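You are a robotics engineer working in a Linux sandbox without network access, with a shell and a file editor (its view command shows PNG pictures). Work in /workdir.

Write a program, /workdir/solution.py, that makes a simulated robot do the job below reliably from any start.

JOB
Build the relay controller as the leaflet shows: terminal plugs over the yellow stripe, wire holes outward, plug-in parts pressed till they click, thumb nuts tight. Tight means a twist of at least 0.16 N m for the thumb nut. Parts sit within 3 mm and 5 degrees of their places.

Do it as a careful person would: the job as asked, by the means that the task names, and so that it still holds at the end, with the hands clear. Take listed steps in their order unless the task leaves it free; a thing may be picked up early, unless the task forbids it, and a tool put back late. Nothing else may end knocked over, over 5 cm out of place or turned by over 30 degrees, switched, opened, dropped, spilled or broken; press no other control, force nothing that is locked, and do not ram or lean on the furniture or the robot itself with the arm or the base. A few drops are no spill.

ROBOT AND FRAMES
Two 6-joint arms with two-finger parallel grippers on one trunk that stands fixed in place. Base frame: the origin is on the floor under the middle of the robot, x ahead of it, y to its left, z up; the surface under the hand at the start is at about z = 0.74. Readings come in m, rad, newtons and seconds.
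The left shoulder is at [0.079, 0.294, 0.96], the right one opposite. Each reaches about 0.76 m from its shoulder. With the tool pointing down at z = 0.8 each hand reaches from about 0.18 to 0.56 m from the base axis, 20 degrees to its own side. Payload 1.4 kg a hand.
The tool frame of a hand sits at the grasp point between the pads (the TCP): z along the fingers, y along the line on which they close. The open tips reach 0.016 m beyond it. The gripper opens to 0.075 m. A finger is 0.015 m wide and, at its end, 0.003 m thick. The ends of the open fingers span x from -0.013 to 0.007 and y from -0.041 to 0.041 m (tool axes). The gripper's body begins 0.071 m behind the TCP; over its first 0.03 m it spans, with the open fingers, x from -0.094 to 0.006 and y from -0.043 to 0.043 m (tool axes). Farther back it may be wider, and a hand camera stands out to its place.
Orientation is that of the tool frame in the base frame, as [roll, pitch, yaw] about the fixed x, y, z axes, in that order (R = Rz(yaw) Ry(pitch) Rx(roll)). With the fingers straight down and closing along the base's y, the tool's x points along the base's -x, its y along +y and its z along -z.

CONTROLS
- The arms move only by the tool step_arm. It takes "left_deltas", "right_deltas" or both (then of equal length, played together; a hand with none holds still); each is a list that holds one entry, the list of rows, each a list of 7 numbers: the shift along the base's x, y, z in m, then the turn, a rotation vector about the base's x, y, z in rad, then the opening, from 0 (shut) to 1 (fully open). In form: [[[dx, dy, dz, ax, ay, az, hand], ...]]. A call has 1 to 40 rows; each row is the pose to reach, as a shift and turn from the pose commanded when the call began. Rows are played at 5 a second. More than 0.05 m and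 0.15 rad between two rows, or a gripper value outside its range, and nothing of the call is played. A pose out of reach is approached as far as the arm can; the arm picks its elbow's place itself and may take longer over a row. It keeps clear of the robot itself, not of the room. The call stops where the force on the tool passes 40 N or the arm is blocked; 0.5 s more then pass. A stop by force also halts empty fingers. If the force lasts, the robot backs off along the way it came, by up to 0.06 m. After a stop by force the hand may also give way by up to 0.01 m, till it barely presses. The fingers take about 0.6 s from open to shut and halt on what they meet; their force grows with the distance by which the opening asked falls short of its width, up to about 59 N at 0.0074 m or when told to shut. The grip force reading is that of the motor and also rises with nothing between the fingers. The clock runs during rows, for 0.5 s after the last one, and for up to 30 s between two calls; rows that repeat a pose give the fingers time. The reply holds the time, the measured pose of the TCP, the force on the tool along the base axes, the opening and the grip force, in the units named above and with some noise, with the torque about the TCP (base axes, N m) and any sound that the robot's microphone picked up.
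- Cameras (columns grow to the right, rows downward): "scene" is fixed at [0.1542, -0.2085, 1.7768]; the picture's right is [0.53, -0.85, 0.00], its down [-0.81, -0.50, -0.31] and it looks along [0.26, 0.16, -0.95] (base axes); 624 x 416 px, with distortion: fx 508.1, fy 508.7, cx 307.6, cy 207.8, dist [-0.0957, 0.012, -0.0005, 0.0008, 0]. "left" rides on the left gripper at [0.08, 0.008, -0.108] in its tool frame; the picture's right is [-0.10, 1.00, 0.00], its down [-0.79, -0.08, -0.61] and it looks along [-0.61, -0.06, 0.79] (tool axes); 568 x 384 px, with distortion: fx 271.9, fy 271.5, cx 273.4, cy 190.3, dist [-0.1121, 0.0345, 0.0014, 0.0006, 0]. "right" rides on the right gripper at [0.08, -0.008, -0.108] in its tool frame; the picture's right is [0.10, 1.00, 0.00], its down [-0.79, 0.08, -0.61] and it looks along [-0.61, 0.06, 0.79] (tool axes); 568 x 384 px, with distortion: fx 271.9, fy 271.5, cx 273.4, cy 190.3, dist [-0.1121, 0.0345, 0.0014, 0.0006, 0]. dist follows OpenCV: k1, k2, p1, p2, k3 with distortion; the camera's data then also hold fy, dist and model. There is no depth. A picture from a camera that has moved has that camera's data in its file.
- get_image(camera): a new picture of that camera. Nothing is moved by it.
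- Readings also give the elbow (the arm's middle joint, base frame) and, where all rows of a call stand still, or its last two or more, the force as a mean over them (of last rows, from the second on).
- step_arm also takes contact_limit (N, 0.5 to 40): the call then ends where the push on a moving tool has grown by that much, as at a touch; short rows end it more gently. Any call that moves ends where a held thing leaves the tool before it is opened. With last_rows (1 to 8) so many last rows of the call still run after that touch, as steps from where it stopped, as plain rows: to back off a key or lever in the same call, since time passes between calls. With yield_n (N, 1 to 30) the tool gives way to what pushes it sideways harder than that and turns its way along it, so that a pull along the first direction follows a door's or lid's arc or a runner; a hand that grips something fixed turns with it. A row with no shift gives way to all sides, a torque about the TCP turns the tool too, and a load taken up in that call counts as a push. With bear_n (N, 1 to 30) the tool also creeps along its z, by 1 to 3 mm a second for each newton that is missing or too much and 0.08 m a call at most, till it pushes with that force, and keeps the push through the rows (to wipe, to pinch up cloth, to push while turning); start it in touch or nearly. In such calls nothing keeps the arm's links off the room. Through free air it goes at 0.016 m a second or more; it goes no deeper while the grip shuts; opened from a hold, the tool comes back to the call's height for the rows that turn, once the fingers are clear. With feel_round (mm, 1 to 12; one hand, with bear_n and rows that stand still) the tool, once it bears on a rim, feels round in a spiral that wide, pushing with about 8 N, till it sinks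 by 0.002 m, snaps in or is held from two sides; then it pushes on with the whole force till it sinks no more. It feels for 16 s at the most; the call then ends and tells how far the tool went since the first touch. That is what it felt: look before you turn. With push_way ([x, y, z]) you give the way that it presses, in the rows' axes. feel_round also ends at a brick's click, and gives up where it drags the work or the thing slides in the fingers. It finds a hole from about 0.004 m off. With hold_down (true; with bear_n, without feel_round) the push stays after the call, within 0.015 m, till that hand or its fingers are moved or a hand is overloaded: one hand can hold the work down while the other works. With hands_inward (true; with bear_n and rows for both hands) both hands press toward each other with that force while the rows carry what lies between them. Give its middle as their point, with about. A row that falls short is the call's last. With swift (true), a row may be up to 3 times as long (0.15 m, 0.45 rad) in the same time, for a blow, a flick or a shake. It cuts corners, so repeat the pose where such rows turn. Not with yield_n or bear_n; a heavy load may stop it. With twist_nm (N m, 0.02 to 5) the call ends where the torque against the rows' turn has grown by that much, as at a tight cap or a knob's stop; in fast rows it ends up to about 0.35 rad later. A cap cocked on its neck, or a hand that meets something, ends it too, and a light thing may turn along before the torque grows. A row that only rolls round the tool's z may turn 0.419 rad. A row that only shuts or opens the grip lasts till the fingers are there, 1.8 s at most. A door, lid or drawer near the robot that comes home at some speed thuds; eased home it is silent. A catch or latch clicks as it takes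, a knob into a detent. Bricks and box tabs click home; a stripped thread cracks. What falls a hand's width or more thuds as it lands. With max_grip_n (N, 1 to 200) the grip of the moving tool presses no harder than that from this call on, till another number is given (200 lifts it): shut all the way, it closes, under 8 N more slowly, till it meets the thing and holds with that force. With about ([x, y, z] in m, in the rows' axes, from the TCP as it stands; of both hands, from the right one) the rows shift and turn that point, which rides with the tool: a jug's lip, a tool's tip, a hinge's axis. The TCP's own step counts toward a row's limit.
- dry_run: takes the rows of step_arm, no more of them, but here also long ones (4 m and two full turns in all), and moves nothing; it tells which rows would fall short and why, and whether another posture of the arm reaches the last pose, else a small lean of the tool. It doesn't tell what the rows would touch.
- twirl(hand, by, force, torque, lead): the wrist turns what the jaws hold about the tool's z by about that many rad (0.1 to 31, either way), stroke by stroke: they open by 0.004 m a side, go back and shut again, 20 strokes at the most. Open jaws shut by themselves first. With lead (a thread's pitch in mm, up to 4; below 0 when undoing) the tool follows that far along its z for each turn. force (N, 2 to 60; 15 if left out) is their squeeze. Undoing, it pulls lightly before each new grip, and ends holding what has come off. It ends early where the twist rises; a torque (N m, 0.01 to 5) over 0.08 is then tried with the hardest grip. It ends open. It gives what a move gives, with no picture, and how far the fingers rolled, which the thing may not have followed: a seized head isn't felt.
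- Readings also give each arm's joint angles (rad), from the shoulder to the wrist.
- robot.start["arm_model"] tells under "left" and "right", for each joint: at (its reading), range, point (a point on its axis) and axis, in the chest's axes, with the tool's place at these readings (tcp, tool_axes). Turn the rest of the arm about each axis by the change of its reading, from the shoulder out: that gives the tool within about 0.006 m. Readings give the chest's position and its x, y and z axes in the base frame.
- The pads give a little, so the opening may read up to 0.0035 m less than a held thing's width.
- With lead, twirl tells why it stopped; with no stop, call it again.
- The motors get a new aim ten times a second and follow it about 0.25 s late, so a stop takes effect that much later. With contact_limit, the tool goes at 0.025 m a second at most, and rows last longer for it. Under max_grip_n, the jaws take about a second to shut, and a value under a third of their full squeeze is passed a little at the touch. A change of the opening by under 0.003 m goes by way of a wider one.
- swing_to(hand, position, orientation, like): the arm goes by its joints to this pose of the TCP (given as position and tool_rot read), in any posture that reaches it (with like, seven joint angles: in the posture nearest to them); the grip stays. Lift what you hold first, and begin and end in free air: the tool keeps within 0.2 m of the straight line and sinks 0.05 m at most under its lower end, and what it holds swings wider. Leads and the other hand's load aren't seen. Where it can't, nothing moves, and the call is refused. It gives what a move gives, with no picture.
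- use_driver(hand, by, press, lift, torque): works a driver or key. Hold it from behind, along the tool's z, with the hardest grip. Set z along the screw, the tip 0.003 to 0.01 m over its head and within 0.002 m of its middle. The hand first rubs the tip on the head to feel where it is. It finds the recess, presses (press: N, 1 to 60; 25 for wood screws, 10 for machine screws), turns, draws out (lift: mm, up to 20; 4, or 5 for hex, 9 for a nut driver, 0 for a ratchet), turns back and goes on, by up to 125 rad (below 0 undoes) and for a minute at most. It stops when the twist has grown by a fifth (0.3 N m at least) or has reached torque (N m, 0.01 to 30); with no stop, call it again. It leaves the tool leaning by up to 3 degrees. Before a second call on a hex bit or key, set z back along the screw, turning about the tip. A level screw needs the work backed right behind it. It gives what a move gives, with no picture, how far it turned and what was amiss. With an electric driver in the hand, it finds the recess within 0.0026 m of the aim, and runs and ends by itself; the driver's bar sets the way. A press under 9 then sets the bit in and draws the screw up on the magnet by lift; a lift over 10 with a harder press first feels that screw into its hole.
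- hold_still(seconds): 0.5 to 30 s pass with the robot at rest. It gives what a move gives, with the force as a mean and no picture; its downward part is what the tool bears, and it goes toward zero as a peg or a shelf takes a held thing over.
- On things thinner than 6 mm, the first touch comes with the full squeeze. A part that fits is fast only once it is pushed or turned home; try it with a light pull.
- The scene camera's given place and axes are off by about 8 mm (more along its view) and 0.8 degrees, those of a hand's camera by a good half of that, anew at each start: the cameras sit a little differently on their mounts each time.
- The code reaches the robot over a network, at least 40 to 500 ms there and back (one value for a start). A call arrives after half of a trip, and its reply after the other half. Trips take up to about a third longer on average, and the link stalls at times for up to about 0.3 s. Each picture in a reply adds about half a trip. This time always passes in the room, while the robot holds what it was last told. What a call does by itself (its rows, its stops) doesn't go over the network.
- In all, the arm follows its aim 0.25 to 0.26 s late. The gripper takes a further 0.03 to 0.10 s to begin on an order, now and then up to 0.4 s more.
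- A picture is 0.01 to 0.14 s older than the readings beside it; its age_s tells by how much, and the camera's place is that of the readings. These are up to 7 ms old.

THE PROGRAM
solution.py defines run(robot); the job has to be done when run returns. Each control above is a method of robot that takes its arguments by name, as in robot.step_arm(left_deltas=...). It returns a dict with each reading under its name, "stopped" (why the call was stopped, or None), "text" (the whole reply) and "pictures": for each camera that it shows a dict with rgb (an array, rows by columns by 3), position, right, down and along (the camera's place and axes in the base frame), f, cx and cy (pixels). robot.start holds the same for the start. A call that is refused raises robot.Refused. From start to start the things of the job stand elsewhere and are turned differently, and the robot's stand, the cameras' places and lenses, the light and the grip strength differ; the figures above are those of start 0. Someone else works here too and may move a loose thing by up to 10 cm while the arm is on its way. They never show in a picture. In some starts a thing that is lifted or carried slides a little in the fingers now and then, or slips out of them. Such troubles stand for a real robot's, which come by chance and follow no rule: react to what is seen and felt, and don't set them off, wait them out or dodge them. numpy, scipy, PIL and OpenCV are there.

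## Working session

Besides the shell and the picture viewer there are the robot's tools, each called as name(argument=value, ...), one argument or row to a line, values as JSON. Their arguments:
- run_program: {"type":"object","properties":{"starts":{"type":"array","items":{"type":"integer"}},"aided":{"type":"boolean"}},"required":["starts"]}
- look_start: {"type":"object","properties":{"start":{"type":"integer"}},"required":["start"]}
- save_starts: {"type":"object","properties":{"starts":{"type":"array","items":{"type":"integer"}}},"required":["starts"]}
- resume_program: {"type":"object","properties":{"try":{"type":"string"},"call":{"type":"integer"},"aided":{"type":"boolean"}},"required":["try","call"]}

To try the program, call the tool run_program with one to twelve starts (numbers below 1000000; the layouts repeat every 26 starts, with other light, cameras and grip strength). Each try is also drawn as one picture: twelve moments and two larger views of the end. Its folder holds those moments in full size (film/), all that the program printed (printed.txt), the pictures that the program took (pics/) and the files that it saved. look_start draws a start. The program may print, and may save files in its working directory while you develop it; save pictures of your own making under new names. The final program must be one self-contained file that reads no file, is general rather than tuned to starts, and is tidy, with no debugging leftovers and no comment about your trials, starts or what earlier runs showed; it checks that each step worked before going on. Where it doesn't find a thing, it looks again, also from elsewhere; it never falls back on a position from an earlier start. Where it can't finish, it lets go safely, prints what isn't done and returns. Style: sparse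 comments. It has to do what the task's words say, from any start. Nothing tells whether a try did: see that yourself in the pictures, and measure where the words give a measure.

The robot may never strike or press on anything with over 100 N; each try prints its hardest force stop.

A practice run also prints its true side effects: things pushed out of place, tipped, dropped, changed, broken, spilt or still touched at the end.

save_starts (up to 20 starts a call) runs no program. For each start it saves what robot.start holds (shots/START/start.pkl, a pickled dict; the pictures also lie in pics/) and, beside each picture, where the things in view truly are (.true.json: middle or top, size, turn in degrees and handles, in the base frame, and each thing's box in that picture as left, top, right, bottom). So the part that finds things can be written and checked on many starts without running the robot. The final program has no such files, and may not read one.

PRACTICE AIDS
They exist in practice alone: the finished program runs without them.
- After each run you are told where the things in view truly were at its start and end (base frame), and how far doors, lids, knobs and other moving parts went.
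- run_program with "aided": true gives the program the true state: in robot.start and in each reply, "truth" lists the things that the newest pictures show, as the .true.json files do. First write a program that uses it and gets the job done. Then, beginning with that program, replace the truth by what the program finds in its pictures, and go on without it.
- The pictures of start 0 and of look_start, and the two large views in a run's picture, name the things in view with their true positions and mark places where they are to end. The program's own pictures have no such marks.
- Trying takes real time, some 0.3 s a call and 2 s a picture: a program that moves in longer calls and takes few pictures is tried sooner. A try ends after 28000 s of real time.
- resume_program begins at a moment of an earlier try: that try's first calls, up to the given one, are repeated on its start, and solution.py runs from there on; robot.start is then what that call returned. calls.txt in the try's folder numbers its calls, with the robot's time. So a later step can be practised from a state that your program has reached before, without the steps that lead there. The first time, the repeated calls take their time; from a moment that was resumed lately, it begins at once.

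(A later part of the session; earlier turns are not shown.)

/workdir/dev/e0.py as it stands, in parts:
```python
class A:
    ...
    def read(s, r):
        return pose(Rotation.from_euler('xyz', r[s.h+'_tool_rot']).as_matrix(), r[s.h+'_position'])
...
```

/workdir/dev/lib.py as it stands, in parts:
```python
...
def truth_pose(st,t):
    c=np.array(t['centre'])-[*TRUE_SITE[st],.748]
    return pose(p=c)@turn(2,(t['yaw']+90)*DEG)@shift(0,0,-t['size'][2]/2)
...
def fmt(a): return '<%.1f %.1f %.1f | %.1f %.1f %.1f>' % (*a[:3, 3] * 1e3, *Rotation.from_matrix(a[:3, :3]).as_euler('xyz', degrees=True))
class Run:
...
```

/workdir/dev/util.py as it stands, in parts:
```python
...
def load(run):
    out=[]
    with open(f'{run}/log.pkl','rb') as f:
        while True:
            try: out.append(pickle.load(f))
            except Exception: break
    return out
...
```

View /workdir/v/a.png

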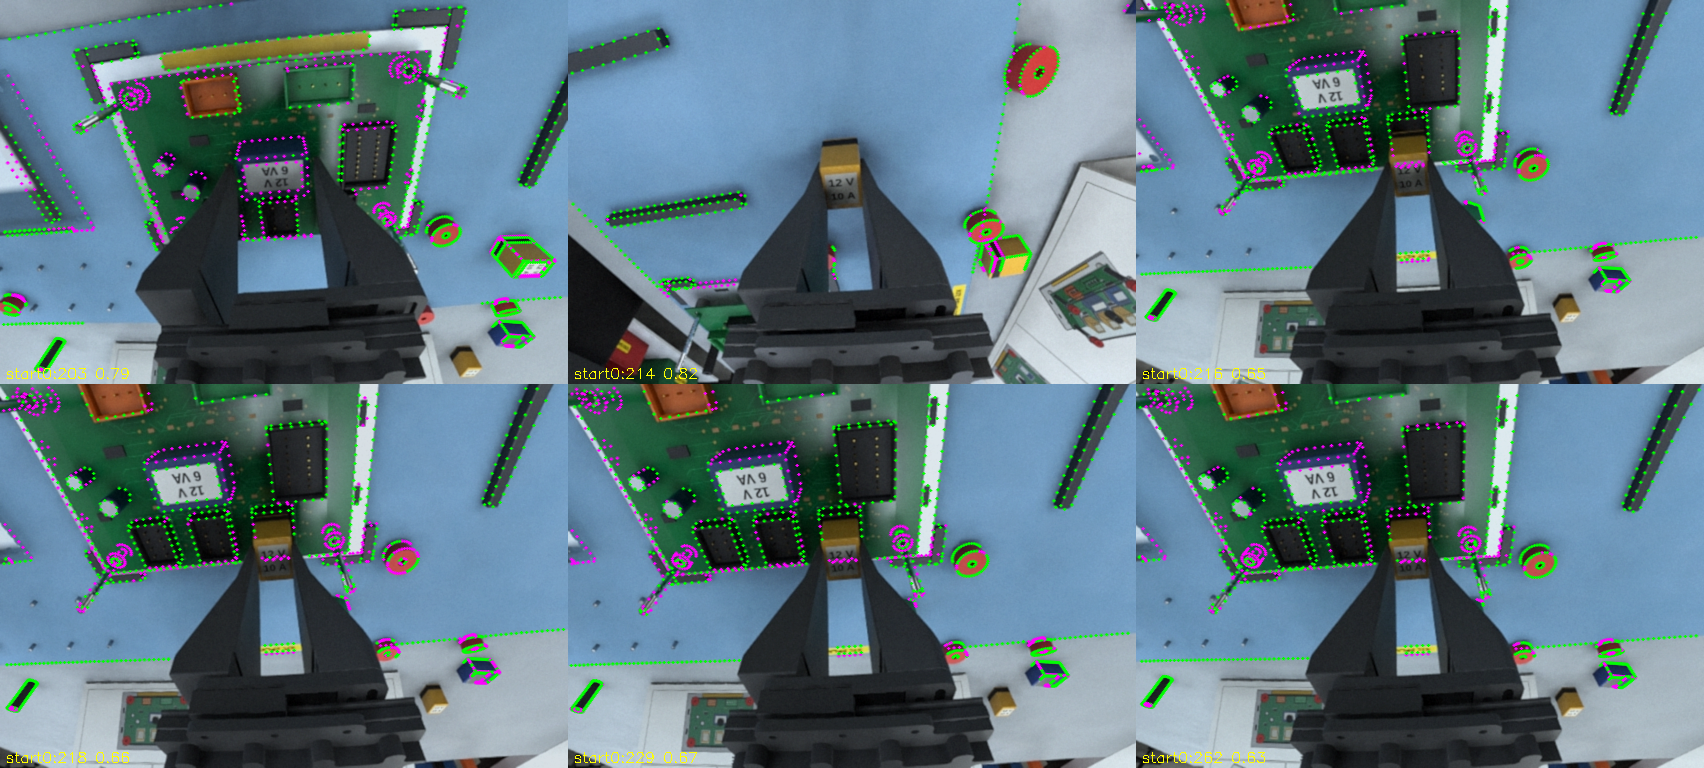

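```bash
cd /workdir && echo S6; grep -n "orange" runs/013_start6/trace.txt | head -3 | cut -c1-60; awk '/==== orange/{f=1} f' runs/013_start6/trace.txt | cut -c1-160 | grep -v " over " | head -40; tail -5 runs/013_start6/trace.txt | cut -c1-200
```

```text
S6
144: 240  364.6 274 inspect orange plug 2 0.905 0.358 <213.9
145: 240  364.6 274 ==== orange plug left 14.214 0.011 <213.
155: 255  386.1 290 inspect orange plug 2 1.053 0.503 <110.7
 240  364.6 274 ==== orange plug left 14.214 0.011 <213.9 17.7 -0.6 | -115.2 90.0 -143.8> <225.5 11.4 10.6 | -180.0 25.0 151.4>
 242  368.4 276 track 0.738 0.790 1.215 [-0.1 0.7 -0.0 -0.0 -0.0 -0.1]
 243  370.5 276 down [-0.4 1.2 -1.6]
 244  370.5 278 track 0.723 0.753 1.159 [-0.1 0.2 -0.0 -0.0 -0.0 -0.3]
 244  370.5 278 miss [-0.2 1.2 -1.7]
 245  372.3 278 gripped 23.000 23.800
 246  372.3 280 sense 0.740 0.658 1.446 [-0.9 0.1 0.6 0.0 -0.7 0.1] <214.6 19.5 -0.8 | 10.0 89.4 -18.7>
 246  372.3 280 goal None inf <114.0 130.4 7.4 | 90.0 90.0 0.0> 12.637
 248  375.7 282 sense 0.559 0.738 1.377 [-0.4 -0.0 -0.7 -0.0 2.4 -0.0] <114.5 131.3 31.1 | 161.9 87.5 72.1>
 249  377.9 282 set [-1.3 1.0 -0.1 -0.1 0.2 0.3]
 255  386.1 290 inspect orange plug 2 1.053 0.503 <110.7 130.4 7.4 | -5.3 90.0 -95.8>
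 255  386.1 290 ==== orange plug right 8.212 0.011 <110.7 130.4 7.4 | -5.3 90.0 -95.8> <110.5 107.0 22.1 | 180.0 45.0 -90.5>
 261  395.4 296 track 0.662 0.622 0.502 [0.2 -0.6 0.0 0.0 0.0 0.7]
 262  397.4 296 down [-0.2 -0.7 -1.1]
 263  397.4 298 track 0.638 0.526 0.174 [0.6 -2.2 -0.0 -0.0 -0.0 -0.1]
 263  397.4 298 miss [-1.5 1.8 1.0]
 264  399.2 298 gripped 22.800 23.800
 265  399.2 301 sense 0.639 0.274 0.197 [-1.9 0.0 1.9 -0.0 0.2 0.0] <109.6 128.6 6.8 | 49.3 89.5 -40.2>
 265  399.2 301 goal None inf <-21.6 -329.4 0.4 | -0.0 5.0 105.0> 6.060
 267  405.9 303 sense 0.420 0.581 1.478 [-1.4 0.3 2.2 -0.0 1.8 0.0] <-21.4 -329.7 21.2 | 0.1 3.1 104.9>
 268  407.9 303 set [-1.6 1.0 3.8 0.8 0.5 -0.5]
 274  418.3 310 inspect orange plug 2 0.082 0.018 <-18.0 -355.0 10.3 | 177.3 74.0 -75.9>
 276  425.4 313 inspect orange plug 3 0.161 0.146 <-17.4 -358.3 7.4 | -153.7 -90.0 80.4>
 279  429.7 316 inspect orange plug 4 0.146 0.020 <-27.7 -355.7 9.9 | 105.9 -72.4 121.4>
 289  444.2 326 sought orange plug [-0.0 -0.3 0.0] <-18.0 -342.4 7.4 | 32.5 -90.0 46.4>
 294  453.6 332 inspect orange plug 2 0.779 0.239 <-18.4 -342.5 7.4 | -4.9 -90.0 83.2>
 294  453.6 332 ==== orange plug right 8.331 0.011 <-18.4 -342.5 7.4 | -4.9 -90.0 83.2> <-23.0 -364.8 16.7 | 180.0 -40.0 78.2>
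 297  460.1 335 track 0.583 0.728 0.717 [0.2 -0.2 -0.0 0.0 0.0 0.6]
 298  462.1 335 down [-0.1 -0.3 -0.3]
 299  462.1 337 track 0.589 0.695 0.688 [0.0 0.0 -0.0 0.0 0.0 -0.2]
 299  462.1 337 miss [-1.3 0.7 -1.6]
 300  463.9 337 gripped 23.000 23.800
 301  463.9 339 sense 0.587 0.708 0.989 [0.3 0.1 0.3 -0.0 -0.2 0.0] <-17.0 -342.7 7.5 | 42.5 -89.7 36.2>
 301  463.9 339 goal None inf <-22.4 -329.6 0.4 | 0.0 -5.0 -105.0> 6.402
 304  470.4 342 sense 0.683 0.783 0.961 [0.1 0.1 0.1 -0.0 -0.0 -0.0] <-26.2 -331.3 21.0 | -0.2 -5.4 -104.9>
 305  472.8 342 set [-4.6 0.5 5.8 0.7 1.1 -0.9]
 311  482.0 350 inspect orange plug 2 0.177 0.024 <-28.4 -344.8 -7.2 | 33.2 -8.1 -77.7>
 313  485.9 352 inspect orange plug 3 0.189 0.080 <-33.6 -336.5 5.4 | 70.5 -18.3 35.9>
 316  490.1 355 inspect orange plug 4 0.163 0.016 <-33.7 -336.3 5.5 | 70.8 -19.2 36.3>
 326  504.6 366 sought orange plug [-0.0 -0.3 0.0] <-28.9 -349.9 15.0 | 179.8 -2.3 90.1>
 468  727.1 512 gripped 23.000 23.800
 469  727.1 515 sense 0.581 0.695 0.871 [0.4 0.1 0.4 -0.0 -0.2 0.1] <-30.3 -348.7 7.4 | 43.9 -89.7 33.6>
 469  727.1 515 goal None inf <-22.4 -329.4 0.4 | 0.0 -5.0 -105.0> 6.401
 472  733.5 518 sense 0.671 0.748 0.747 [0.0 0.1 0.0 0.0 -0.0 0.0] <-25.3 -331.3 20.6 | -0.2 -5.3 -104.7>
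 473  735.5 518 set [-4.1 0.0 6.0 0.8 1.3 -0.8]
```

```bash
cd /workdir && for s in 7 9 17 2 23; do echo S$s; grep -E "==== thumb|MISHAP|CUT| goal | set |SKIP" runs/013_start$s/trace.txt | awk '/==== thumb/{f=1} f' | cut -c1-150 | awk '{k=$4 $5 $6 $7 $8; if(k!=p)print; p=k}' | grep -B2 -m3 -E "MISHAP" ; done
```

```text
S7
 595  910.1 643 SKIPPED the trunk is in the right arm's way
 595  910.1 643 ==== thumb nut right 1.737 0.007 <-120.2 -52.6 -8.0 | 0.0 -0.0 -22.6> <-120.5 -53.4 11.5 | -180.0 5.0 -112.6>
 598  910.1 643 MISHAP the trunk is in the right arm's way
 604  918.5 656 ==== thumb nut right 1.670 0.011 <-120.3 -52.8 -8.0 | -0.0 -0.0 15.9> <-121.1 -51.5 11.4 | 180.0 10.0 120.9>
 607  918.5 656 MISHAP the trunk is in the right arm's way
 615  927.1 667 ==== thumb nut left 2.232 0.011 <-120.3 -52.9 -8.0 | 0.0 -0.0 14.0> <-120.9 -50.7 15.2 | 180.0 15.0 104.0>
 621  932.6 667 MISHAP the trunk is in the left arm's way
S9
 841 1578.2 905 ==== thumb nut right 0.222 0.011 <109.8 -121.1 -0.0 | 0.0 -0.0 -141.5> <109.8 -121.1 18.5 | -180.0 0.0 113.5>
 847 1589.8 911 goal <-52.5 -80.0 59.6 | 0.0 0.0 -135.0> 0.168 <114.0 -120.0 0.0 | 0.0 0.0 -135.0> 4.298
 850 1589.8 911 MISHAP the trunk is in the right arm's way
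 850 1589.8 911 goal <-52.5 -80.0 59.6 | 0.0 0.0 -135.0> 0.168 <114.0 -120.0 0.0 | 0.0 0.0 -135.0> 4.298
 853 1589.8 911 MISHAP the trunk is in the right arm's way
--
 862 1609.0 926 ==== thumb nut right 0.224 0.011 <114.2 -119.3 -0.0 | -0.0 -0.0 22.7> <114.2 -119.3 18.5 | 180.0 0.0 112.7>
 868 1620.5 932 goal <-52.5 -80.0 59.6 | 0.0 0.0 30.0> 0.169 <114.0 -120.0 0.0 | -0.0 0.0 120.0> 4.299
 871 1620.5 932 MISHAP the trunk is in the right arm's way
S17
 875 1392.3 934 ==== thumb nut right 0.350 0.011 <171.9 46.7 -0.0 | 0.0 -0.0 -101.2> <171.9 46.7 18.5 | -180.0 0.0 108.8>
 882 1403.0 942 goal <-52.5 -80.0 59.6 | 0.0 0.0 -90.0> 0.173 <114.0 -120.0 0.0 | 0.0 0.0 -75.0> 4.273
 885 1403.0 942 MISHAP the trunk is in the right arm's way
 885 1403.0 942 goal <-52.5 -80.0 59.6 | 0.0 0.0 -90.0> 0.173 <114.0 -120.0 0.0 | 0.0 0.0 -75.0> 4.273
 888 1403.0 942 MISHAP the trunk is in the right arm's way
--
 897 1417.5 957 ==== thumb nut right 0.219 0.011 <113.7 -118.8 0.0 | 0.0 -0.0 -21.3> <113.7 -118.8 18.5 | 180.0 0.0 113.7>
 903 1427.2 963 goal <-52.5 -80.0 59.6 | 0.0 0.0 -15.0> 0.170 <114.0 -120.0 0.0 | 0.0 -0.0 120.0> 4.275
 906 1427.2 963 MISHAP the trunk is in the right arm's way
S2
 557  835.6 607 goal <52.5 80.0 59.6 | 0.0 0.0 180.0> 0.291 <-22.0 152.0 1.3 | -0.0 0.0 120.0> 4.509
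 625  974.2 677 ==== thumb nut right 1.345 0.011 <-108.0 81.0 -8.0 | 0.0 -0.0 -168.8> <-105.7 80.8 10.3 | 180.0 15.0 -3.8>
 631  978.4 677 MISHAP the trunk is in the right arm's way
--
 641  991.5 693 CUT None dy; short by 0.004 m and 0.0 rad) right joints allow a turn about the tool's z of: [0.0, -2.094] chest position: [-0.0002, 0.
 644  993.5 696 CUT None ; short by 0.012 m and 0.017 rad) right joints allow a turn about the tool's z of: [0.0, -2.269] chest position: [-0.0002, 0.
 649  996.7 702 MISHAP the fingers don't get round the thumb nut
 657 1005.4 710 ==== thumb nut left 1.825 0.011 <-107.9 80.9 -8.0 | 0.0 -0.0 101.6> <-109.4 81.4 15.9 | 180.0 10.0 161.6>
 664 1015.4 716 CUT None t_elbow: [0.108, -0.336, 1.2211] left joints allow a turn about the tool's z of: [1.222, -1.745] chest position: [-0.0002, 0.
 672 1020.9 725 MISHAP the fingers don't get round the thumb nut
S23
 635 1205.5 694 ==== thumb nut right 0.247 0.011 <153.0 -143.8 -0.0 | 0.0 -0.0 155.3> <153.0 -143.8 20.0 | -180.0 -0.0 110.3>
 641 1214.8 700 goal <-52.5 -80.0 59.6 | 0.0 0.0 -75.0> 0.166 <114.0 -120.0 0.0 | -0.0 0.0 -75.0> 4.296
 644 1214.8 700 MISHAP the trunk is in the right arm's way
 644 1214.8 700 goal <-52.5 -80.0 59.6 | 0.0 0.0 -75.0> 0.166 <114.0 -120.0 0.0 | -0.0 0.0 -75.0> 4.296
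 647 1214.8 700 MISHAP the trunk is in the right arm's way
--
 656 1235.3 715 ==== thumb nut right 0.227 0.011 <113.0 -120.3 -0.0 | 0.0 -0.0 113.0> <113.0 -120.3 18.5 | 180.0 -0.0 113.0>
 662 1244.0 722 goal <-52.5 -80.0 59.6 | 0.0 0.0 -120.0> 0.165 <114.0 -120.0 0.0 | -0.0 0.0 105.0> 4.284
 665 1244.0 722 MISHAP the trunk is in the right arm's way
```

```bash
cd /workdir && python - <<'E'
exec(open('dev/lib.py').read())
import json
for st in (0,6,2,7,8,9,10,15,16,17,22,23):
    R=Run(f'013_start{st}')
    ks=sorted(R.N); k=[k for k in ks if len(R.N[k]['parts'])>10][0]
    cov=[T for n,T,f in R.N[k]['parts'] if n=='cover']
    tr=json.load(open(glob.glob(f'shots/{st}/**/*scene.true.json',recursive=True)[0]))
    tr=tr if isinstance(tr,list) else tr.get('things',tr)
    t=[x for x in tr if 'cover' in x['name'] or 'lid' in x['name']]
    print(st,[fmt(T) for T in cov],[fmt(truth_pose(st,x)) for x in t])
R=Run('013_start9')
L=[x for x in R.L if x[0]!='note']
for i in range(848,851):
    n,kw,r=L[i]; print(n,r['text'][:600])
E
```

```text
0 ['<-14.7 -244.9 8.6 | 0.0 0.1 0.1>'] ['<-15.0 -245.0 8.0 | 0.0 0.0 0.0>']
6 ['<-14.9 -245.2 8.2 | 0.1 -0.2 0.1>'] ['<-15.0 -245.0 8.0 | 0.0 0.0 0.0>']
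2 ['<6.2 -337.8 4.9 | 4.0 2.9 -36.4>'] ['<6.0 -339.0 5.0 | 0.0 0.0 143.0>']
7 ['<-58.7 -301.8 8.4 | 5.1 -0.3 5.7>'] ['<-59.0 -303.0 8.0 | 0.0 0.0 6.0>']
8 ['<-14.8 -245.0 8.4 | -0.0 0.3 -0.0>'] ['<-15.0 -245.0 8.0 | 0.0 0.0 0.0>']
9 ['<0.2 -263.9 8.3 | -0.0 -0.2 -11.1>'] ['<0.0 -264.0 8.0 | 0.0 0.0 -11.0>']
10 ['<-23.7 -322.0 6.0 | 0.7 -4.5 82.3>'] ['<-24.0 -323.0 6.0 | 0.0 0.0 82.0>']
15 ['<-10.0 -310.8 7.4 | -1.8 -4.8 110.1>'] ['<-10.0 -312.0 7.0 | 0.0 0.0 -70.0>']
16 ['<-14.6 -245.3 8.7 | 0.0 0.2 0.1>'] ['<-15.0 -245.0 8.0 | 0.0 0.0 0.0>']
17 ['<-26.8 -338.7 5.1 | 3.8 3.3 -41.7>'] ['<-27.0 -340.0 4.0 | 0.0 0.0 -42.0>']
22 ['<-34.7 -337.7 5.1 | 4.2 -2.7 34.6>'] ['<-85.0 -339.0 5.0 | 0.0 0.0 -145.0>']
23 ['<-14.6 -245.0 8.3 | 0.1 0.6 0.1>'] ['<-15.0 -245.0 8.0 | 0.0 0.0 0.0>']
dry_run right hand would fall short: row 30, 31, 32, 33, 34, 35, 36 (row 30: joint 6 at its end (1 is at the shoulder); short by 0.004 m and 2.583 rad; another posture of the arm reaches the last pose)
dry_run right hand would fall short: row 30, 31, 32, 33, 34, 35, 36 (row 30: joint 6 at its end (1 is at the shoulder); short by 0.003 m and 2.635 rad; another posture of the arm reaches the last pose)
dry_run right hand would fall short: row 30, 31, 32, 33, 34, 35, 36 (row 30: joint 6 at its end (1 is at the shoulder); short by 0.004 m and 2.618 rad; another posture of the arm reaches the last pose)
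```

```bash
cd /workdir && cat src/20_vision.py
```

```text
# ---------------------------------------------------------------- colours

GAMMA = 2.0
MAT_RGB = np.array([0.43, 0.59, 0.73], np.float32)
# Soft bounds of hue (degrees), saturation and value, once the picture is balanced on the mat.
COLOURS = {
    "mat": ((192, 199, 213, 219), (0.16, 0.27, 0.55, 0.68), (0.25, 0.42, 9, 10)),
    "pale": (None, (-1, 0, 0.17, 0.3), (0.27, 0.42, 9, 10)),
    "white": (None, (-1, 0, 0.15, 0.3), (0.55, 0.72, 9, 10)),
    "nylon": (None, (-1, 0, 0.15, 0.28), (0.22, 0.36, 9, 10)),
    "metal": (None, (-1, 0, 0.25, 0.45), (-2, -1, 9, 10)),
    "black": (None, (-2, -1, 2, 3), (-1, 0, 0.13, 0.25)),
    "dark": (None, (-1, 0, 0.5, 0.85), (-1, 0, 0.36, 0.55)),
    "red": ((-28, -15, 6, 12), (0.3, 0.45, 1, 2), (0.12, 0.22, 9, 10)),
    "orange": ((8, 14, 27, 33), (0.25, 0.42, 1, 2), (0.14, 0.25, 9, 10)),
    "amber": ((28, 34, 54, 66), (0.18, 0.34, 1, 2), (0.16, 0.28, 9, 10)),
    "green": ((85, 110, 160, 178), (0.1, 0.24, 1, 2), (0.08, 0.16, 9, 10)),
    "navy": ((211, 218, 240, 258), (0.3, 0.45, 1, 2), (0.1, 0.2, 9, 10)),
    "any": (None, (-2, -1, 2, 3), (-2, -1, 9, 10)),
}
COLOUR_NAMES = list(COLOURS)


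def likeness(hsv, colour):
    hue, sat, val = COLOURS[colour]
    band = (0, 1, 1, 0)
    out = np.interp(hsv[..., 1], sat, band) * np.interp(hsv[..., 2], val, band)
    if hue:
        out *= np.interp(wrap(hsv[..., 0] - hue[1], 360) + hue[1], hue, band)
    return out


def to_hsv(rgb):
    flat = np.ascontiguousarray(rgb, np.float32).reshape(1, -1, 3)
    return cv2.cvtColor(flat, cv2.COLOR_RGB2HSV).reshape(rgb.shape) if flat.size else rgb


def likeness_each(hsv, colour_ids):
    out = np.zeros(hsv.shape[:-1])
    for c in np.unique(colour_ids):
        out[colour_ids == c] = likeness(hsv[colour_ids == c], COLOUR_NAMES[c])
    return out


# ---------------------------------------------------------------- shapes

def box(xs, ys, zs, colour, outside="any", weight=1.0):
    """A block between bounds in mm; a single number stands for that far to both sides."""
    bounds = np.array([(-b, b) if np.isscalar(b) else sorted(b) for b in (xs, ys, zs)], float) * MM
    return dict(middle=bounds.mean(1), half=np.diff(bounds)[:, 0] / 2, axis=-1,
                colour=colour, outside=outside, weight=weight)


def rod(a, b, radius, span, colour, outside="any", weight=1.0, axis=2):
    bounds = [(a - radius, a + radius), (b - radius, b + radius)]
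    bounds.insert(axis, span)
    return dict(box(*bounds, colour, outside, weight), axis=axis)


class Shape:
    """Blocks and rods with sample points along their edges; flat ones are markings."""

    def __init__(self, solids, spacing):
        self.middle, self.half, self.axis, self.weight = (
            np.array([s[key] for s in solids]) for key in ("middle", "half", "axis", "weight"))
        self.colour, self.outside = (
            np.array([COLOUR_NAMES.index(s[key]) for s in solids]) for key in ("colour", "outside"))
        self.thick = self.half.min(1) > 0
        self.low, self.high = (self.middle - self.half).min(0), (self.middle + self.half).max(0)
        rows = [(i, *row) for i in range(len(solids)) if self.weight[i] > 0 for row in self.edge_rows(i, spacing * MM)]
        self.owner, self.at, self.along, self.side_a, self.side_b, self.curved = map(np.array, zip(*rows))
        self.centre, self.size = (self.low + self.high) / 2, self.high - self.low
        self.corners = np.array(list(itertools.product(*zip(self.low, self.high))))

    def hull(self, i, grow):
        return self.middle[i] + np.array(list(itertools.product((1, -1), repeat=3))) * (self.half[i] + grow)

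    def facing(self, i):
        k = np.argmin(self.half[i])
        return np.eye(3)[k] * (1 if self.middle[i, k] >= 0 else -1)

    def edge_rows(self, i, spacing):
        half, axis, eye = self.half[i], self.axis[i], np.eye(3)

        def stations(k):
            n = max(1, round(2 * half[k] / spacing))
            return (2 * np.arange(n) + 1) / n - 1 if half[k] > 0 else []

        def ends(k):
            return (-1, 1) if half[k] > 0 else (self.facing(i)[k],)

        if axis < 0:
            for k in range(3):
                a, b = (k + 1) % 3, (k + 2) % 3
                for t, sa, sb in itertools.product(stations(k), ends(a), ends(b)):
                    yield t * eye[k] + sa * eye[a] + sb * eye[b], eye[k], sa * eye[a], sb * eye[b], 0
            return
        a, b = eye[(axis + 1) % 3], eye[(axis + 2) % 3]
        n = max(8, round(2 * np.pi * (half @ a) / spacing))
        for angle, end in itertools.product(np.arange(n) * 2 * np.pi / n, ends(axis)):
            out = np.cos(angle) * a + np.sin(angle) * b
            yield out + end * eye[axis], np.cross(eye[axis], out), end * eye[axis], out, 0
        for t, side in itertools.product(stations(axis), (-1, 1)):
            yield t * eye[axis], eye[axis], a, a, side

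    def entry(self, eye, rays, grow=0.0):
        """For each ray and solid, the share of the ray after which it enters; inf for a miss."""
        middle, half, axis = self.middle[self.thick], self.half[self.thick] + grow, self.axis[self.thick]
        origin, way = (eye - middle) / half, rays[:, None] / half + 1e-12
        t1, t2 = (-1 - origin) / way, (1 - origin) / way
        near, far = np.minimum(t1, t2).max(-1), np.maximum(t1, t2).min(-1)
        for i in np.flatnonzero(axis >= 0):
            o, w = np.delete(origin[i], axis[i]), np.delete(way[:, i], axis[i], 1)
            a, b = (w * w).sum(1), w @ o
            root = np.sqrt(np.maximum(b * b - a * (o @ o - 1), 0))
            near[:, i], far[:, i] = np.maximum(near[:, i], (-b - root) / a), np.minimum(far[:, i], (root - b) / a)
        return np.where((near < far) & (far > 0), near, np.inf)

    def hides(self, eye, points, grow=0.0):
        rays = points - eye
        return self.entry(eye, rays, grow).min(1) < 1 - (0.0007 + 2 * grow) / norm(rays)

    def edges(self, eye):
        """The visible edge samples: solid, point, direction, outward side, whether on the solid's outline."""
        at, a, b = self.at.copy(), self.side_a.copy(), self.side_b.copy()
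        middle, half = self.middle[self.owner], self.half[self.owner]
        c = self.curved != 0
        a[c] = b[c] = unit(np.cross(self.along[c], eye - middle[c])) * self.curved[c, None]
        at[c] += a[c]
        points = middle + at * half
        view = unit(eye - points)
        cos_a, cos_b = (a * view).sum(1), (b * view).sum(1)
        flat = ~self.thick[self.owner]
        face = np.where((np.abs(a) * half).sum(1) == 0, cos_a, cos_b)
        seen = np.where(flat, face > 0.2, c | (np.maximum(cos_a, cos_b) > 0.05))
        outline = flat | c | (np.minimum(cos_a, cos_b) <= 0)
        seen &= outline | (np.minimum(cos_a, cos_b) > 0.15)
        out = (a + b) * (half > 0)
        k = np.flatnonzero(seen)
        k = k[~self.hides(eye, points[k])]
        return self.owner[k], points[k], self.along[k], out[k], outline[k]


class Paint:
    """Sample points on a shape's surface, with the colour that each should show."""

    def __init__(self, shape, spacing):
        rows = [(i, *row) for i in range(len(shape.half)) for row in self.patches(shape, i, spacing * MM)]
        owner, points, normals, areas = map(np.array, zip(*rows))
        keep = shape.colour[owner] != COLOUR_NAMES.index("any")
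        for i, (middle, half, axis) in enumerate(zip(shape.middle, shape.half, shape.axis)):
            at = (points + 0.1 * MM * normals - middle) / (half + (0 if shape.thick[i] else 0.7 * MM))
            inside = (abs(at).max(1) < 1) & (axis < 0 or norm(np.delete(at, axis, 1)) < 1)
            keep &= ~inside | (owner == i) | (~shape.thick[i] & (owner > i))
        self.points, self.normals, self.areas = points[keep], normals[keep], areas[keep]
        self.colours = shape.colour[owner[keep]]
        self.marks = (~shape.thick & (shape.outside != COLOUR_NAMES.index("any")))[owner[keep]]

    @staticmethod
    def patches(shape, i, spacing):
        middle, half, axis, eye = shape.middle[i], shape.half[i], shape.axis[i], np.eye(3)
        n = np.maximum(1, np.rint(2 * half / spacing)).astype(int)
        stations, step = [(2 * np.arange(m) + 1) / m - 1 for m in n], 2 * half / n
        for normal in (np.r_[eye, -eye] if shape.thick[i] else [shape.facing(i)]):
            k = np.argmax(abs(normal))
            a, b = (k + 1) % 3, (k + 2) % 3
            for u, v in itertools.product(stations[a], stations[b]):
                if axis < 0 or (k == axis and u * u + v * v < 0.9):
                    yield middle + (normal + u * eye[a] + v * eye[b]) * half, normal, step[a] * step[b]
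        if axis >= 0 and shape.thick[i]:
            a, b = (axis + 1) % 3, (axis + 2) % 3
            for angle, t in itertools.product(np.arange(3 * n[a]) * 2 * np.pi / (3 * n[a]), stations[axis]):
                normal = np.cos(angle) * eye[a] + np.sin(angle) * eye[b]
                yield middle + (normal + t * eye[axis]) * half, normal, step[a] * step[axis]

    def score(self, shots, poses, others=()):
        """For each pose, the area in pixels with the right colour, and all the area in view."""
        world = self.points @ np.swapaxes(poses[:, :3, :3], 1, 2) + poses[:, None, :3, 3]
        normals = self.normals @ np.swapaxes(poses[:, :3, :3], 1, 2)
        areas = self.areas * np.where(self.marks, 0.2, 1)
        telling = (self.colours != COLOUR_NAMES.index("nylon")) | (normals[..., 2] > 0.5)
        right, seen = np.zeros((2, len(poses)))
        for shot in shots:
            view = shot.eye - world
            distance = norm(view)
            facing = (view * normals).sum(-1) / distance
            i, k = np.nonzero((facing > 0.15) & telling)
            uv = shot.project(world[i, k])
            area = areas[k] * facing[i, k] * (shot.focal[0] / distance[i, k]) ** 2 * shot.sees(world[i, k], others, uv)
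            seen += np.bincount(i, area, len(poses))
            for colour in np.unique(self.colours):
                m = self.colours[k] == colour
                right += np.bincount(i[m], area[m] * shot.like(COLOUR_NAMES[colour], uv[m]), len(poses))
        return right, seen

    def contrast(self, shots, T, others=()):
        """How clearly the markings in view differ from the faces that bear them; below 0 if they don't."""
        world, normals = apply(T, self.points), self.normals @ T[:3, :3].T
        total = weight = 0
        for shot in shots:
            view = shot.eye - world
            facing = (unit(view) * normals).sum(1)
            seen, rgb = (facing > 0.3) & shot.sees(world, others), shot.colours(shot.project(world))
            alike = 0.4 + 0.6 * likeness_each(to_hsv(rgb), self.colours)
            for normal in np.unique(self.normals[self.marks & seen], axis=0):
                face = seen & (self.normals @ normal > 0.99)
                mark, plain = face & self.marks, face & ~self.marks
                if plain.sum() >= 3:
                    ground = np.median(rgb[plain], 0)
                    area = (self.areas * facing * (shot.focal[0] / norm(view)) ** 2)[mark].sum()
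                    differs = np.minimum(norm(rgb[mark] - ground) / (0.05 + ground.max()), 0.5)
                    total += area * ((differs * alike[mark]).mean() - 0.11)
                    weight += area
        return total / (weight + 10)

    def rating(self, shots, T, others=()):
        right, seen = self.score(shots, T[None], others)
        return right[0] / (seen[0] + 20) * (1 + 1.5 * self.contrast(shots, T, others))


# ---------------------------------------------------------------- pictures

class Shot:
    """A picture with its camera's pose; blocked marks the pixels that show the gripper."""

    def __init__(self, picture):
        self.raw = picture["rgb"]
        self.gain = np.full(3, 1 / 255, np.float32)
        self.focal = np.array([picture["f"], picture.get("fy", picture["f"])])
        self.centre = np.array([picture["cx"], picture["cy"]])
        self.dist = np.array(picture.get("dist", np.zeros(5)), float)
        axes = np.column_stack([picture["right"], picture["down"], picture["along"]])
        self.T = pose(Rotation.from_matrix(axes).as_matrix(), picture["position"])
        self.blocked = np.zeros(self.raw.shape[:2], bool)
        self.layers = {}

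    @property
    def eye(self):
        return self.T[:3, 3]

    def pixels(self, local):
        xy = local[..., :2] / np.maximum(local[..., 2:], 1e-3)
        r2 = np.minimum((xy ** 2).sum(-1, keepdims=True), 4)
        k1, k2, p1, p2, k3 = self.dist
        skew = 2 * xy * (xy @ [p2, p1])[..., None] + r2 * [p2, p1]
        return (xy * (1 + r2 * (k1 + r2 * (k2 + r2 * k3))) + np.clip(skew, -1, 1)) * self.focal + self.centre

    def project(self, points):
        return self.pixels(apply(inv(self.T), points))

    def rays(self, uv):
        K = np.array([[self.focal[0], 0, self.centre[0]], [0, self.focal[1], self.centre[1]], [0, 0, 1]])
        xy = cv2.undistortPoints(np.reshape(uv, (-1, 1, 2)).astype(float), K, self.dist)[:, 0]
        return unit(np.c_[xy, np.ones(len(xy))]) @ self.T[:3, :3].T

    def on_level(self, uv, z):
        rays = self.rays(uv)
        return self.eye + rays * ((z - self.eye[2]) / np.minimum(rays[:, 2:], -1e-3))

    def shows(self, uv, border=3):
        h, w = self.blocked.shape
        u, v = np.rint(uv[..., 0]).astype(int), np.rint(uv[..., 1]).astype(int)
        inside = (u >= border) & (u < w - border) & (v >= border) & (v < h - border)
        return inside & ~self.blocked[v.clip(0, h - 1), u.clip(0, w - 1)]

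    def sees(self, points, others=(), uv=None):
        seen = self.shows(self.project(points) if uv is None else uv)
        for shape, T in others:
            ray, gap = unit(points[seen] - self.eye), apply(T, shape.centre) - self.eye
            near = seen.copy()
            near[seen] = gap @ gap - (ray @ gap) ** 2 < shape.size @ shape.size / 4
            if near.any():
                back = inv(T)
                seen[near] = ~shape.hides(apply(back, self.eye), apply(back, points[near]), 0.0007)
        return seen

    def without(self, hulls):
        """The same picture with these convex bodies blocked."""
        mask = np.uint8(self.blocked)
        for hull in hulls:
            local = apply(inv(self.T), (hull[:, None] + hull).reshape(-1, 3) / 2)
            local = local[local[:, 2] > 0.5 * norm(local[:, :2])]
            if len(local) > 2:
                cv2.fillConvexPoly(mask, cv2.convexHull(np.int32(np.rint(self.pixels(local)))), 1)
        view = copy.copy(self)
        view.blocked = mask > 0
        return view

    def like(self, colour, uv):
        if colour not in self.layers:
            self.layers[colour] = np.uint8(255 * self.layer(colour))
        h, w = self.blocked.shape
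        u, v = np.rint(uv[..., 0]).astype(int), np.rint(uv[..., 1]).astype(int)
        return self.layers[colour][v.clip(0, h - 1), u.clip(0, w - 1)] / 255

    def layer(self, colour):
        hsv = self.hsv()
        layer = likeness(hsv, colour)
        if colour == "nylon":
            # Nylon has the table's colour, so it also has to stand out from what is round it.
            grey = hsv[..., 2] * (1 - hsv[..., 1])
            size = 2 * round(0.012 * self.focal[0] / max(self.eye[2], 0.12)) + 3
            diagonal = np.eye(size, dtype=np.uint8)
            lines = (diagonal, diagonal[::-1].copy(), np.ones((1, size), np.uint8), np.ones((size, 1), np.uint8))
            ground = np.max([cv2.morphologyEx(grey, cv2.MORPH_OPEN, line) for line in lines], 0)
            layer *= np.interp(grey / (ground + 0.03), (1.0, 1.25), (0, 1))
        return layer

    def colours(self, uv):
        grid = np.float32(uv).reshape(len(uv), -1, 2)
        found = cv2.remap(self.raw, grid, None, cv2.INTER_LINEAR, borderMode=cv2.BORDER_REPLICATE)
        return found.reshape(uv.shape[:-1] + (3,)) * self.gain

    def hsv(self):
        return to_hsv(cv2.GaussianBlur(self.raw, (0, 0), 0.6) * self.gain)

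    def balance(self, points=None):
        """Scales the colours so that the mat gets its known colour; False if too little of it shows."""
        if points is None:
            rgb = self.raw[::4, ::4].reshape(-1, 3).astype(np.float32)
        else:
            uv = self.project(points)
            rgb = (self.colours(uv) / self.gain)[self.shows(uv)]
        hue, sat, val = to_hsv(rgb).T
        blue = (abs(hue - 208) < 22) & (sat > 0.22) & (sat < 0.65) & (val > 50)
        if blue.sum() < 25:
            return False
        self.gain = MAT_RGB / np.median(rgb[blue], 0)
        return True


class Matches:
    """Edge samples of a shape, each paired with the edge that the picture shows across it."""

    def __init__(self, shot, shape, T, reach, others=()):
        self.shot = shot
        owner, points, along, out, outline = shape.edges(apply(inv(T), shot.eye))
        world = apply(T, points)
        uv = shot.project(world)
        tangent = unit(shot.project(world + 1e-4 * along @ T[:3, :3].T) - uv)
        normal = tangent[:, ::-1] * [1, -1]
        normal *= np.sign(((shot.project(world + 1e-4 * out @ T[:3, :3].T) - uv) * normal).sum(1))[:, None]
        keep = shot.sees(world, others, uv)
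        self.owner, self.points, self.normal, self.outline, uv, tangent = (
            a[keep] for a in (owner, points, normal, outline, uv, tangent))
        self.worth = shape.weight[self.owner] * np.where(self.outline, 1, 0.5)
        self.target, self.weight = uv, np.zeros(len(uv))
        if len(uv):
            self.search(shape, uv, tangent, reach)

    def search(self, shape, uv, tangent, reach):
        steps = np.arange(-np.ceil(reach) - 3, np.ceil(reach) + 4)
        line = uv[:, None] + steps[:, None] * self.normal[:, None]
        rgb = sum(self.shot.colours(line + t * tangent[:, None]) for t in (-1, 0, 1)) / 3
        slope = norm(rgb[:, 2:] - rgb[:, :-2])
        before, here, after = slope[:, 1:-3], slope[:, 2:-2], slope[:, 3:-1]
        hsv = to_hsv(rgb)
        inner = likeness_each(hsv, shape.colour[self.owner])
        outer = likeness_each(hsv, np.where(self.outline, shape.outside[self.owner], shape.colour[self.owner]))
        fit = np.maximum(inner[:, 1:-5], inner[:, 2:-4]) * np.maximum(outer[:, 5:-1], outer[:, 6:])
        fit *= 1 - 0.5 * inner[:, 6:] * self.outline[:, None]
        contrast = here / (0.15 + rgb[:, 3:-3].max(-1))
        quality = fit * contrast ** 2 / (contrast ** 2 + 0.01) * (here >= before) * (here > after)
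        quality *= self.shot.shows(line[:, 3:-3])
        best = np.argmax(quality * np.exp(-0.7 * (steps[3:-3] / reach) ** 2), 1)
        k = np.arange(len(uv)), best
        light = rgb[k[0][:, None], best[:, None] + np.arange(1, 6)] ** GAMMA
        before, here, after = norm(light[:, 2:] - light[:, :-2]).T
        offset = steps[3:-3][best] + np.clip(0.5 * (after - before) / np.maximum(2 * here - after - before, 1e-6), -1, 1)
        self.weight = np.where(quality[k] > 0.1, np.minimum(1.5 * quality[k], 1), 0) * self.worth
        self.target = uv + np.where(self.weight > 0, offset, 0)[:, None] * self.normal

    def misses(self, T, camera=None):
        local = apply(inv(self.shot.T if camera is None else camera) @ T, self.points)
        return ((self.shot.pixels(local) - self.target) * self.normal).sum(1)

    def slopes(self, T, about, camera=None):
        """How the misses grow as the shape shifts and turns about a point, in base axes."""
        back = inv(self.shot.T if camera is None else camera)
        world = apply(T, self.points)
        local = apply(back, world)
        moved = self.shot.pixels(local[:, None] + 1e-5 * back[:3, :3].T) - self.shot.pixels(local)[:, None]
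        grad = (moved * self.normal[:, None]).sum(-1) / 1e-5
        return np.c_[grad, np.cross(world - about, grad)]

    def support(self, T, camera=None):
        return (self.weight * np.exp(-0.5 * self.misses(T, camera) ** 2)).sum()


def robust(misses, scale):
    return 1 / (1 + (misses / scale) ** 2) ** 2


def spread(shifts, turns):
    return np.diag(np.r_[np.broadcast_to(shifts, 3), np.broadcast_to(turns, 3)] ** 2)


def fit_camera(shots, scenery, reaches, doubt, others=(), least=5):
    """Fits the pose that these pictures share to shapes at known poses.

    Gives the pose, the information that the pictures hold on it, and the share of the edges found."""
    start = camera = shots[0].T
    prior = np.linalg.inv(doubt)
    for reach in reaches:
        found = [(Matches(shot_at(shot, camera), shape, T, reach, [*others, *(o for o in scenery if o[1] is not T)]), T)
                 for shape, T in scenery for shot in shots]
        for _ in range(3):
            J = -np.vstack([m.slopes(T, camera[:3, 3], camera) for m, T in found])
            misses = np.concatenate([m.misses(T, camera) for m, T in found])
            w = np.concatenate([m.weight for m, _ in found]) * robust(misses, 0.5 + 0.35 * reach)
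            info = J.T @ (J * w[:, None])
            pull = J.T @ (w * misses) + prior @ offset_of(camera, start)
            camera = moved_by(camera, -np.linalg.solve(info + prior, pull))
    matched = sum(m.support(T, camera) for m, T in found)
    return camera, info, matched / (sum(m.worth.sum() for m, _ in found) + least)


def fit_pose(shots, shape, T, reaches, doubt, others=(), prior=None):
    """Fits a shape's pose to the edges in the pictures; gives it with the share of the edges found."""
    to_centre = pose(p=shape.centre)
    start, pull = (T if prior is None else prior) @ to_centre, np.linalg.inv(doubt)
    for reach in reaches:
        found = [Matches(shot, shape, T, reach, others) for shot in shots]
        for _ in range(2):
            centre = T @ to_centre
            J = np.vstack([m.slopes(T, centre[:3, 3]) for m in found])
            misses = np.concatenate([m.misses(T) for m in found])
            w = np.concatenate([m.weight for m in found]) * robust(misses, 0.5 + 0.35 * reach)
            step = np.linalg.solve(J.T @ (J * w[:, None]) + pull, J.T @ (w * misses) + pull @ offset_of(centre, start))
            T = moved_by(centre, -step) @ inv(to_centre)
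    return T, sum(m.support(T) for m in found) / (sum(m.worth.sum() for m in found) + 5)


def shot_at(shot, camera):
    view = copy.copy(shot)
    view.T = camera
    return view
```

```bash
cd /workdir && cat src/35_calib.py; echo S16; grep -E "stock|====|sought|MISHAP" runs/013_start16/trace.txt | cut -c1-170 | head -12
```

```text
# ---------------------------------------------------------------- calibration

def match_mat(shot, guess, reach, turns):
    """The mat's pose, near the guess, that best explains the blue in a picture, and how well it does."""
    cell = 0.005
    xs, ys = np.arange(-0.15, 0.26, cell), np.arange(-0.44, 0.44, cell)
    X, Y = np.meshgrid(xs, ys, indexing="ij")
    pattern = np.where((X > -0.094) & (X < 0.204) & (abs(Y) < 0.388) & ((abs(X) > 0.075) | (abs(Y) > 0.106)), 1, -1)
    n = round(reach / cell)
    X, Y = np.meshgrid(*(a[0] + cell * np.arange(-n, len(a) + n) for a in (xs, ys)), indexing="ij")
    best = (-np.inf, guess)
    for angle in turns:
        T = guess @ turn(2, angle)
        uv = shot.project(apply(T, np.stack([X, Y, 0 * X], -1)))
        hsv = to_hsv(shot.colours(uv))
        evidence = (likeness(hsv, "mat") - 0.5 * likeness(hsv, "pale")) * shot.shows(uv)
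        score = cv2.matchTemplate(np.float32(evidence), np.float32(pattern), cv2.TM_CCORR) / pattern.size
        i, j = np.unravel_index(score.argmax(), score.shape)
        if score[i, j] > best[0]:
            best = (score[i, j], T @ shift((i - n) * cell, (j - n) * cell, 0))
    return best[1], best[0]


def gravity_torques(hand, q):
    frames = joint_frames(hand, q)
    places = [f[..., :3, 3] for f in frames]
    weights = [(1, 14.4, (places[1] + places[2]) / 2), (2, 9.6, (places[2] + places[3]) / 2),
               (3, 4.6, (places[3] + places[4]) / 2 + 0.03 * frames[3][..., :3, 2]),
               (5, 10.8, places[5] + 0.064 * frames[5][..., :3, 0])]
    torques = np.zeros(np.shape(q))
    for j in range(1, 5):
        arm = sum(w * (p - places[j]) for k, w, p in weights if k >= j)
        axis = frames[j][..., :3, JOINT_AXES[j]]
        torques[..., j] = arm[..., 0] * axis[..., 1] - arm[..., 1] * axis[..., 0]
    return torques


class Calibration:
    """Where the tool truly is, in the mat's frame, for given motor angles; learnt from the hand's pictures.

    The unknowns are the errors of the arm's foot and of its tool, the joints' offsets and their sag."""

    PRIOR = np.r_[np.zeros(18), 0, 0.001, 0, 0.008, 0.008, 0]
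    DOUBT = np.r_[0.02, 0.02, 0.006, 0.015, 0.015, 0.03, [0.002] * 3, [0.006] * 3, [0.03] * 6,
                  1e-6, 0.002, 0.003, 0.006, 0.006, 1e-6]
    PLAY = np.array([2.2, 1.2, 1.2, 1.5, 1.5, 1.5]) * 1e-3

    def __init__(self, hand, site):
        self.hand, self.site = hand, site
        self.x, self.doubt = self.PRIOR.copy(), np.diag(self.DOUBT ** 2)
        self.records = []

    def foot(self, x):
        at = pose(p=shoulder(self.hand))
        return inv(self.site) @ at @ nudge(x[:6]) @ inv(at)

    def bend(self, x, torques):
        return x[12:18] + x[18:] * torques + 0.0015 * np.tanh(torques / 0.05)

    def tool(self, q, x=None, torques=None):
        x = self.x if x is None else x
        torques = gravity_torques(self.hand, q) if torques is None else torques
        return self.foot(x) @ forward(self.hand, q + self.bend(x, torques)) @ nudge(x[6:12])

    def joints(self, T):
        q = inverse(self.hand, inv(self.foot(self.x)) @ T @ inv(nudge(self.x[6:12])))
        return q - self.bend(self.x, gravity_torques(self.hand, q))

    def slopes(self, q):
        torques = gravity_torques(self.hand, q)
        T = self.tool(q, self.x, torques)
        return T, np.stack([offset_of(self.tool(q, self.x + step, torques), T) for step in 1e-6 * np.eye(24)], -1) / 1e-6

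    def joint_slopes(self, q):
        return offset_of(self.tool(q + 1e-6 * np.eye(6)), self.tool(q)).T / 1e-6

    def scatter(self, q):
        J = self.joint_slopes(q) * self.PLAY
        return J @ J.T + spread(0.0002, 0.0005)

    def doubt_at(self, q):
        J = self.slopes(q)[1]
        return J @ self.doubt @ J.T + self.scatter(q)

    def learn(self, q, T, info):
        """Takes in a measured tool pose, unless a posture like it is on record."""
        if any(abs(q - known).max() < 0.12 for known, _, _ in self.records):
            return
        weight = np.linalg.solve(np.eye(6) + info @ self.scatter(q), info)
        self.records = self.records[-79:] + [(q, T, weight)]
        qs, poses, weights = map(np.array, zip(*self.records))
        prior = np.diag(self.DOUBT ** -2.0)
        for _ in range(3 if len(qs) < 6 else 1):
            predicted, J = self.slopes(qs)
            miss = offset_of(predicted, poses)
            strain = np.einsum("ni,nij,nj->n", miss, weights, miss) * (len(qs) >= 6)
            JW = np.einsum("nip,nij,n->pnj", J, weights, 1 / (1 + strain / 40)).reshape(24, -1)
            self.doubt = np.linalg.inv(JW @ J.reshape(-1, 24) + prior)
            self.x = self.x - self.doubt @ (JW @ miss.ravel() + prior @ (self.x - self.PRIOR))


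def lever(arm):
    """Maps a shift and turn about one point to the same about a point this far from it."""
    A = np.eye(6)
    A[:3, 3:] = np.cross(np.eye(3), arm).T
    return A


class HandCamera:
    def __init__(self, calibration, mount):
        self.calibration, self.nominal, self.mount = calibration, mount, mount
        self.gain = np.full(3, 1 / 255, np.float32)

    def find_mount(self, pictures):
        """Finds how the camera sits on the hand from pictures of the open fingers."""
        shots = [shot_at(Shot(picture), self.nominal) for picture in pictures]
        for shot in shots:
            shot.balance()
        fingers = [(Fingers(FULL_OPENING), np.eye(4))]
        starts = [self.nominal @ nudge(np.r_[step, 0, 0, 0]) for step in 0.005 * np.r_[[0 * EX], np.eye(3), -np.eye(3)]]
        fits = [fit_camera([shot_at(s, start) for s in shots], fingers, (24, 12, 6, 3), spread(0.006, 0.004))
                for start in starts]
        rough = pose(self.nominal[:3, :3], max(fits, key=lambda fit: fit[2])[0][:3, 3])
        self.mount, _, share = fit_camera([shot_at(s, rough) for s in shots], fingers, (5, 3, 2, 1.5), spread(0.01, 0.008))
        return share

    def locate(self, picture, q, width, scenery, others):
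        """The picture as a Shot whose pose is fitted to the scenery in it."""
        calibration, shot = self.calibration, Shot(picture)
        tool = calibration.tool(q)
        shot.T = tool @ self.mount
        shot.blocked = gripper_mask(shot, self.mount, width)
        if not shot.balance(MAT_POINTS):
            shot.gain = self.gain
        self.gain = shot.gain
        to_camera = lever(shot.eye - tool[:3, 3])
        doubt = to_camera @ calibration.doubt_at(q) @ to_camera.T
        blur = shot.focal[0] * np.sqrt(np.trace(doubt[:3, :3]) / 0.2 ** 2 + np.trace(doubt[3:, 3:]))
        reaches = [r for r in (30, 18, 10, 6) if r < 2.2 * blur] + [4, 2]
        predicted = shot.T
        if not calibration.records:
            shot.T = inv(match_mat(shot, np.eye(4), 0.08, np.arange(-8, 9, 2) * DEG)[0]) @ shot.T
        camera, info, shot.share = fit_camera([shot], scenery, reaches, 2 * doubt, others, 1.3 * reaches[0])
        if shot.share > 0.35:
            shot.T = camera
            calibration.learn(q, camera @ inv(self.mount), to_camera.T @ info @ to_camera)
        else:
            shot.T = predicted
        shot.tool = shot.T @ inv(self.mount)
        return shot

S16
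  42   51.7 050 stock 19
  46   76.2 055 ==== short spacer right 0.228 0.011 <107.9 -349.5 0.0 | 0.0 -0.0 87.5> <107.9 -349.5 18.0 | -180.0 -0.0 72.5>
  80  122.5 097 ==== short spacer right 0.555 0.011 <142.2 -262.7 0.0 | -0.0 -0.0 1.0> <142.2 -262.7 18.0 | 180.0 -0.0 76.0>
  99  152.5 119 ==== short spacer right 0.206 0.011 <-23.8 -330.7 12.0 | 0.0 -0.5 117.7> <-23.7 -330.8 30.0 | -179.8 -0.4 87.7>
 119  180.7 142 ==== short spacer right 0.745 0.011 <-107.5 -237.2 -8.0 | 0.0 -0.0 118.8> <-109.9 -237.1 10.3 | 180.0 15.0 178.8>
 178  257.1 207 sought short spacer None <289.5 -93.8 -1.2 | 0.0 -74.1 -164.9>
 194  284.9 225 sought short spacer [0.3 -0.1 0.0] <291.5 -104.9 -3.2 | 0.0 -62.6 -174.5>
 206  304.4 238 sought short spacer [0.3 -0.1 -0.0]
 242  351.1 277 sought short spacer None <298.7 -93.1 -1.6 | 97.6 -90.0 0.0>
 258  378.2 294 sought short spacer [0.3 -0.1 -0.0]
 294  424.9 332 sought short spacer None <300.0 -84.7 -2.0 | 0.0 -81.5 -82.9>
 310  452.3 349 sought short spacer [0.3 -0.1 -0.0]
```

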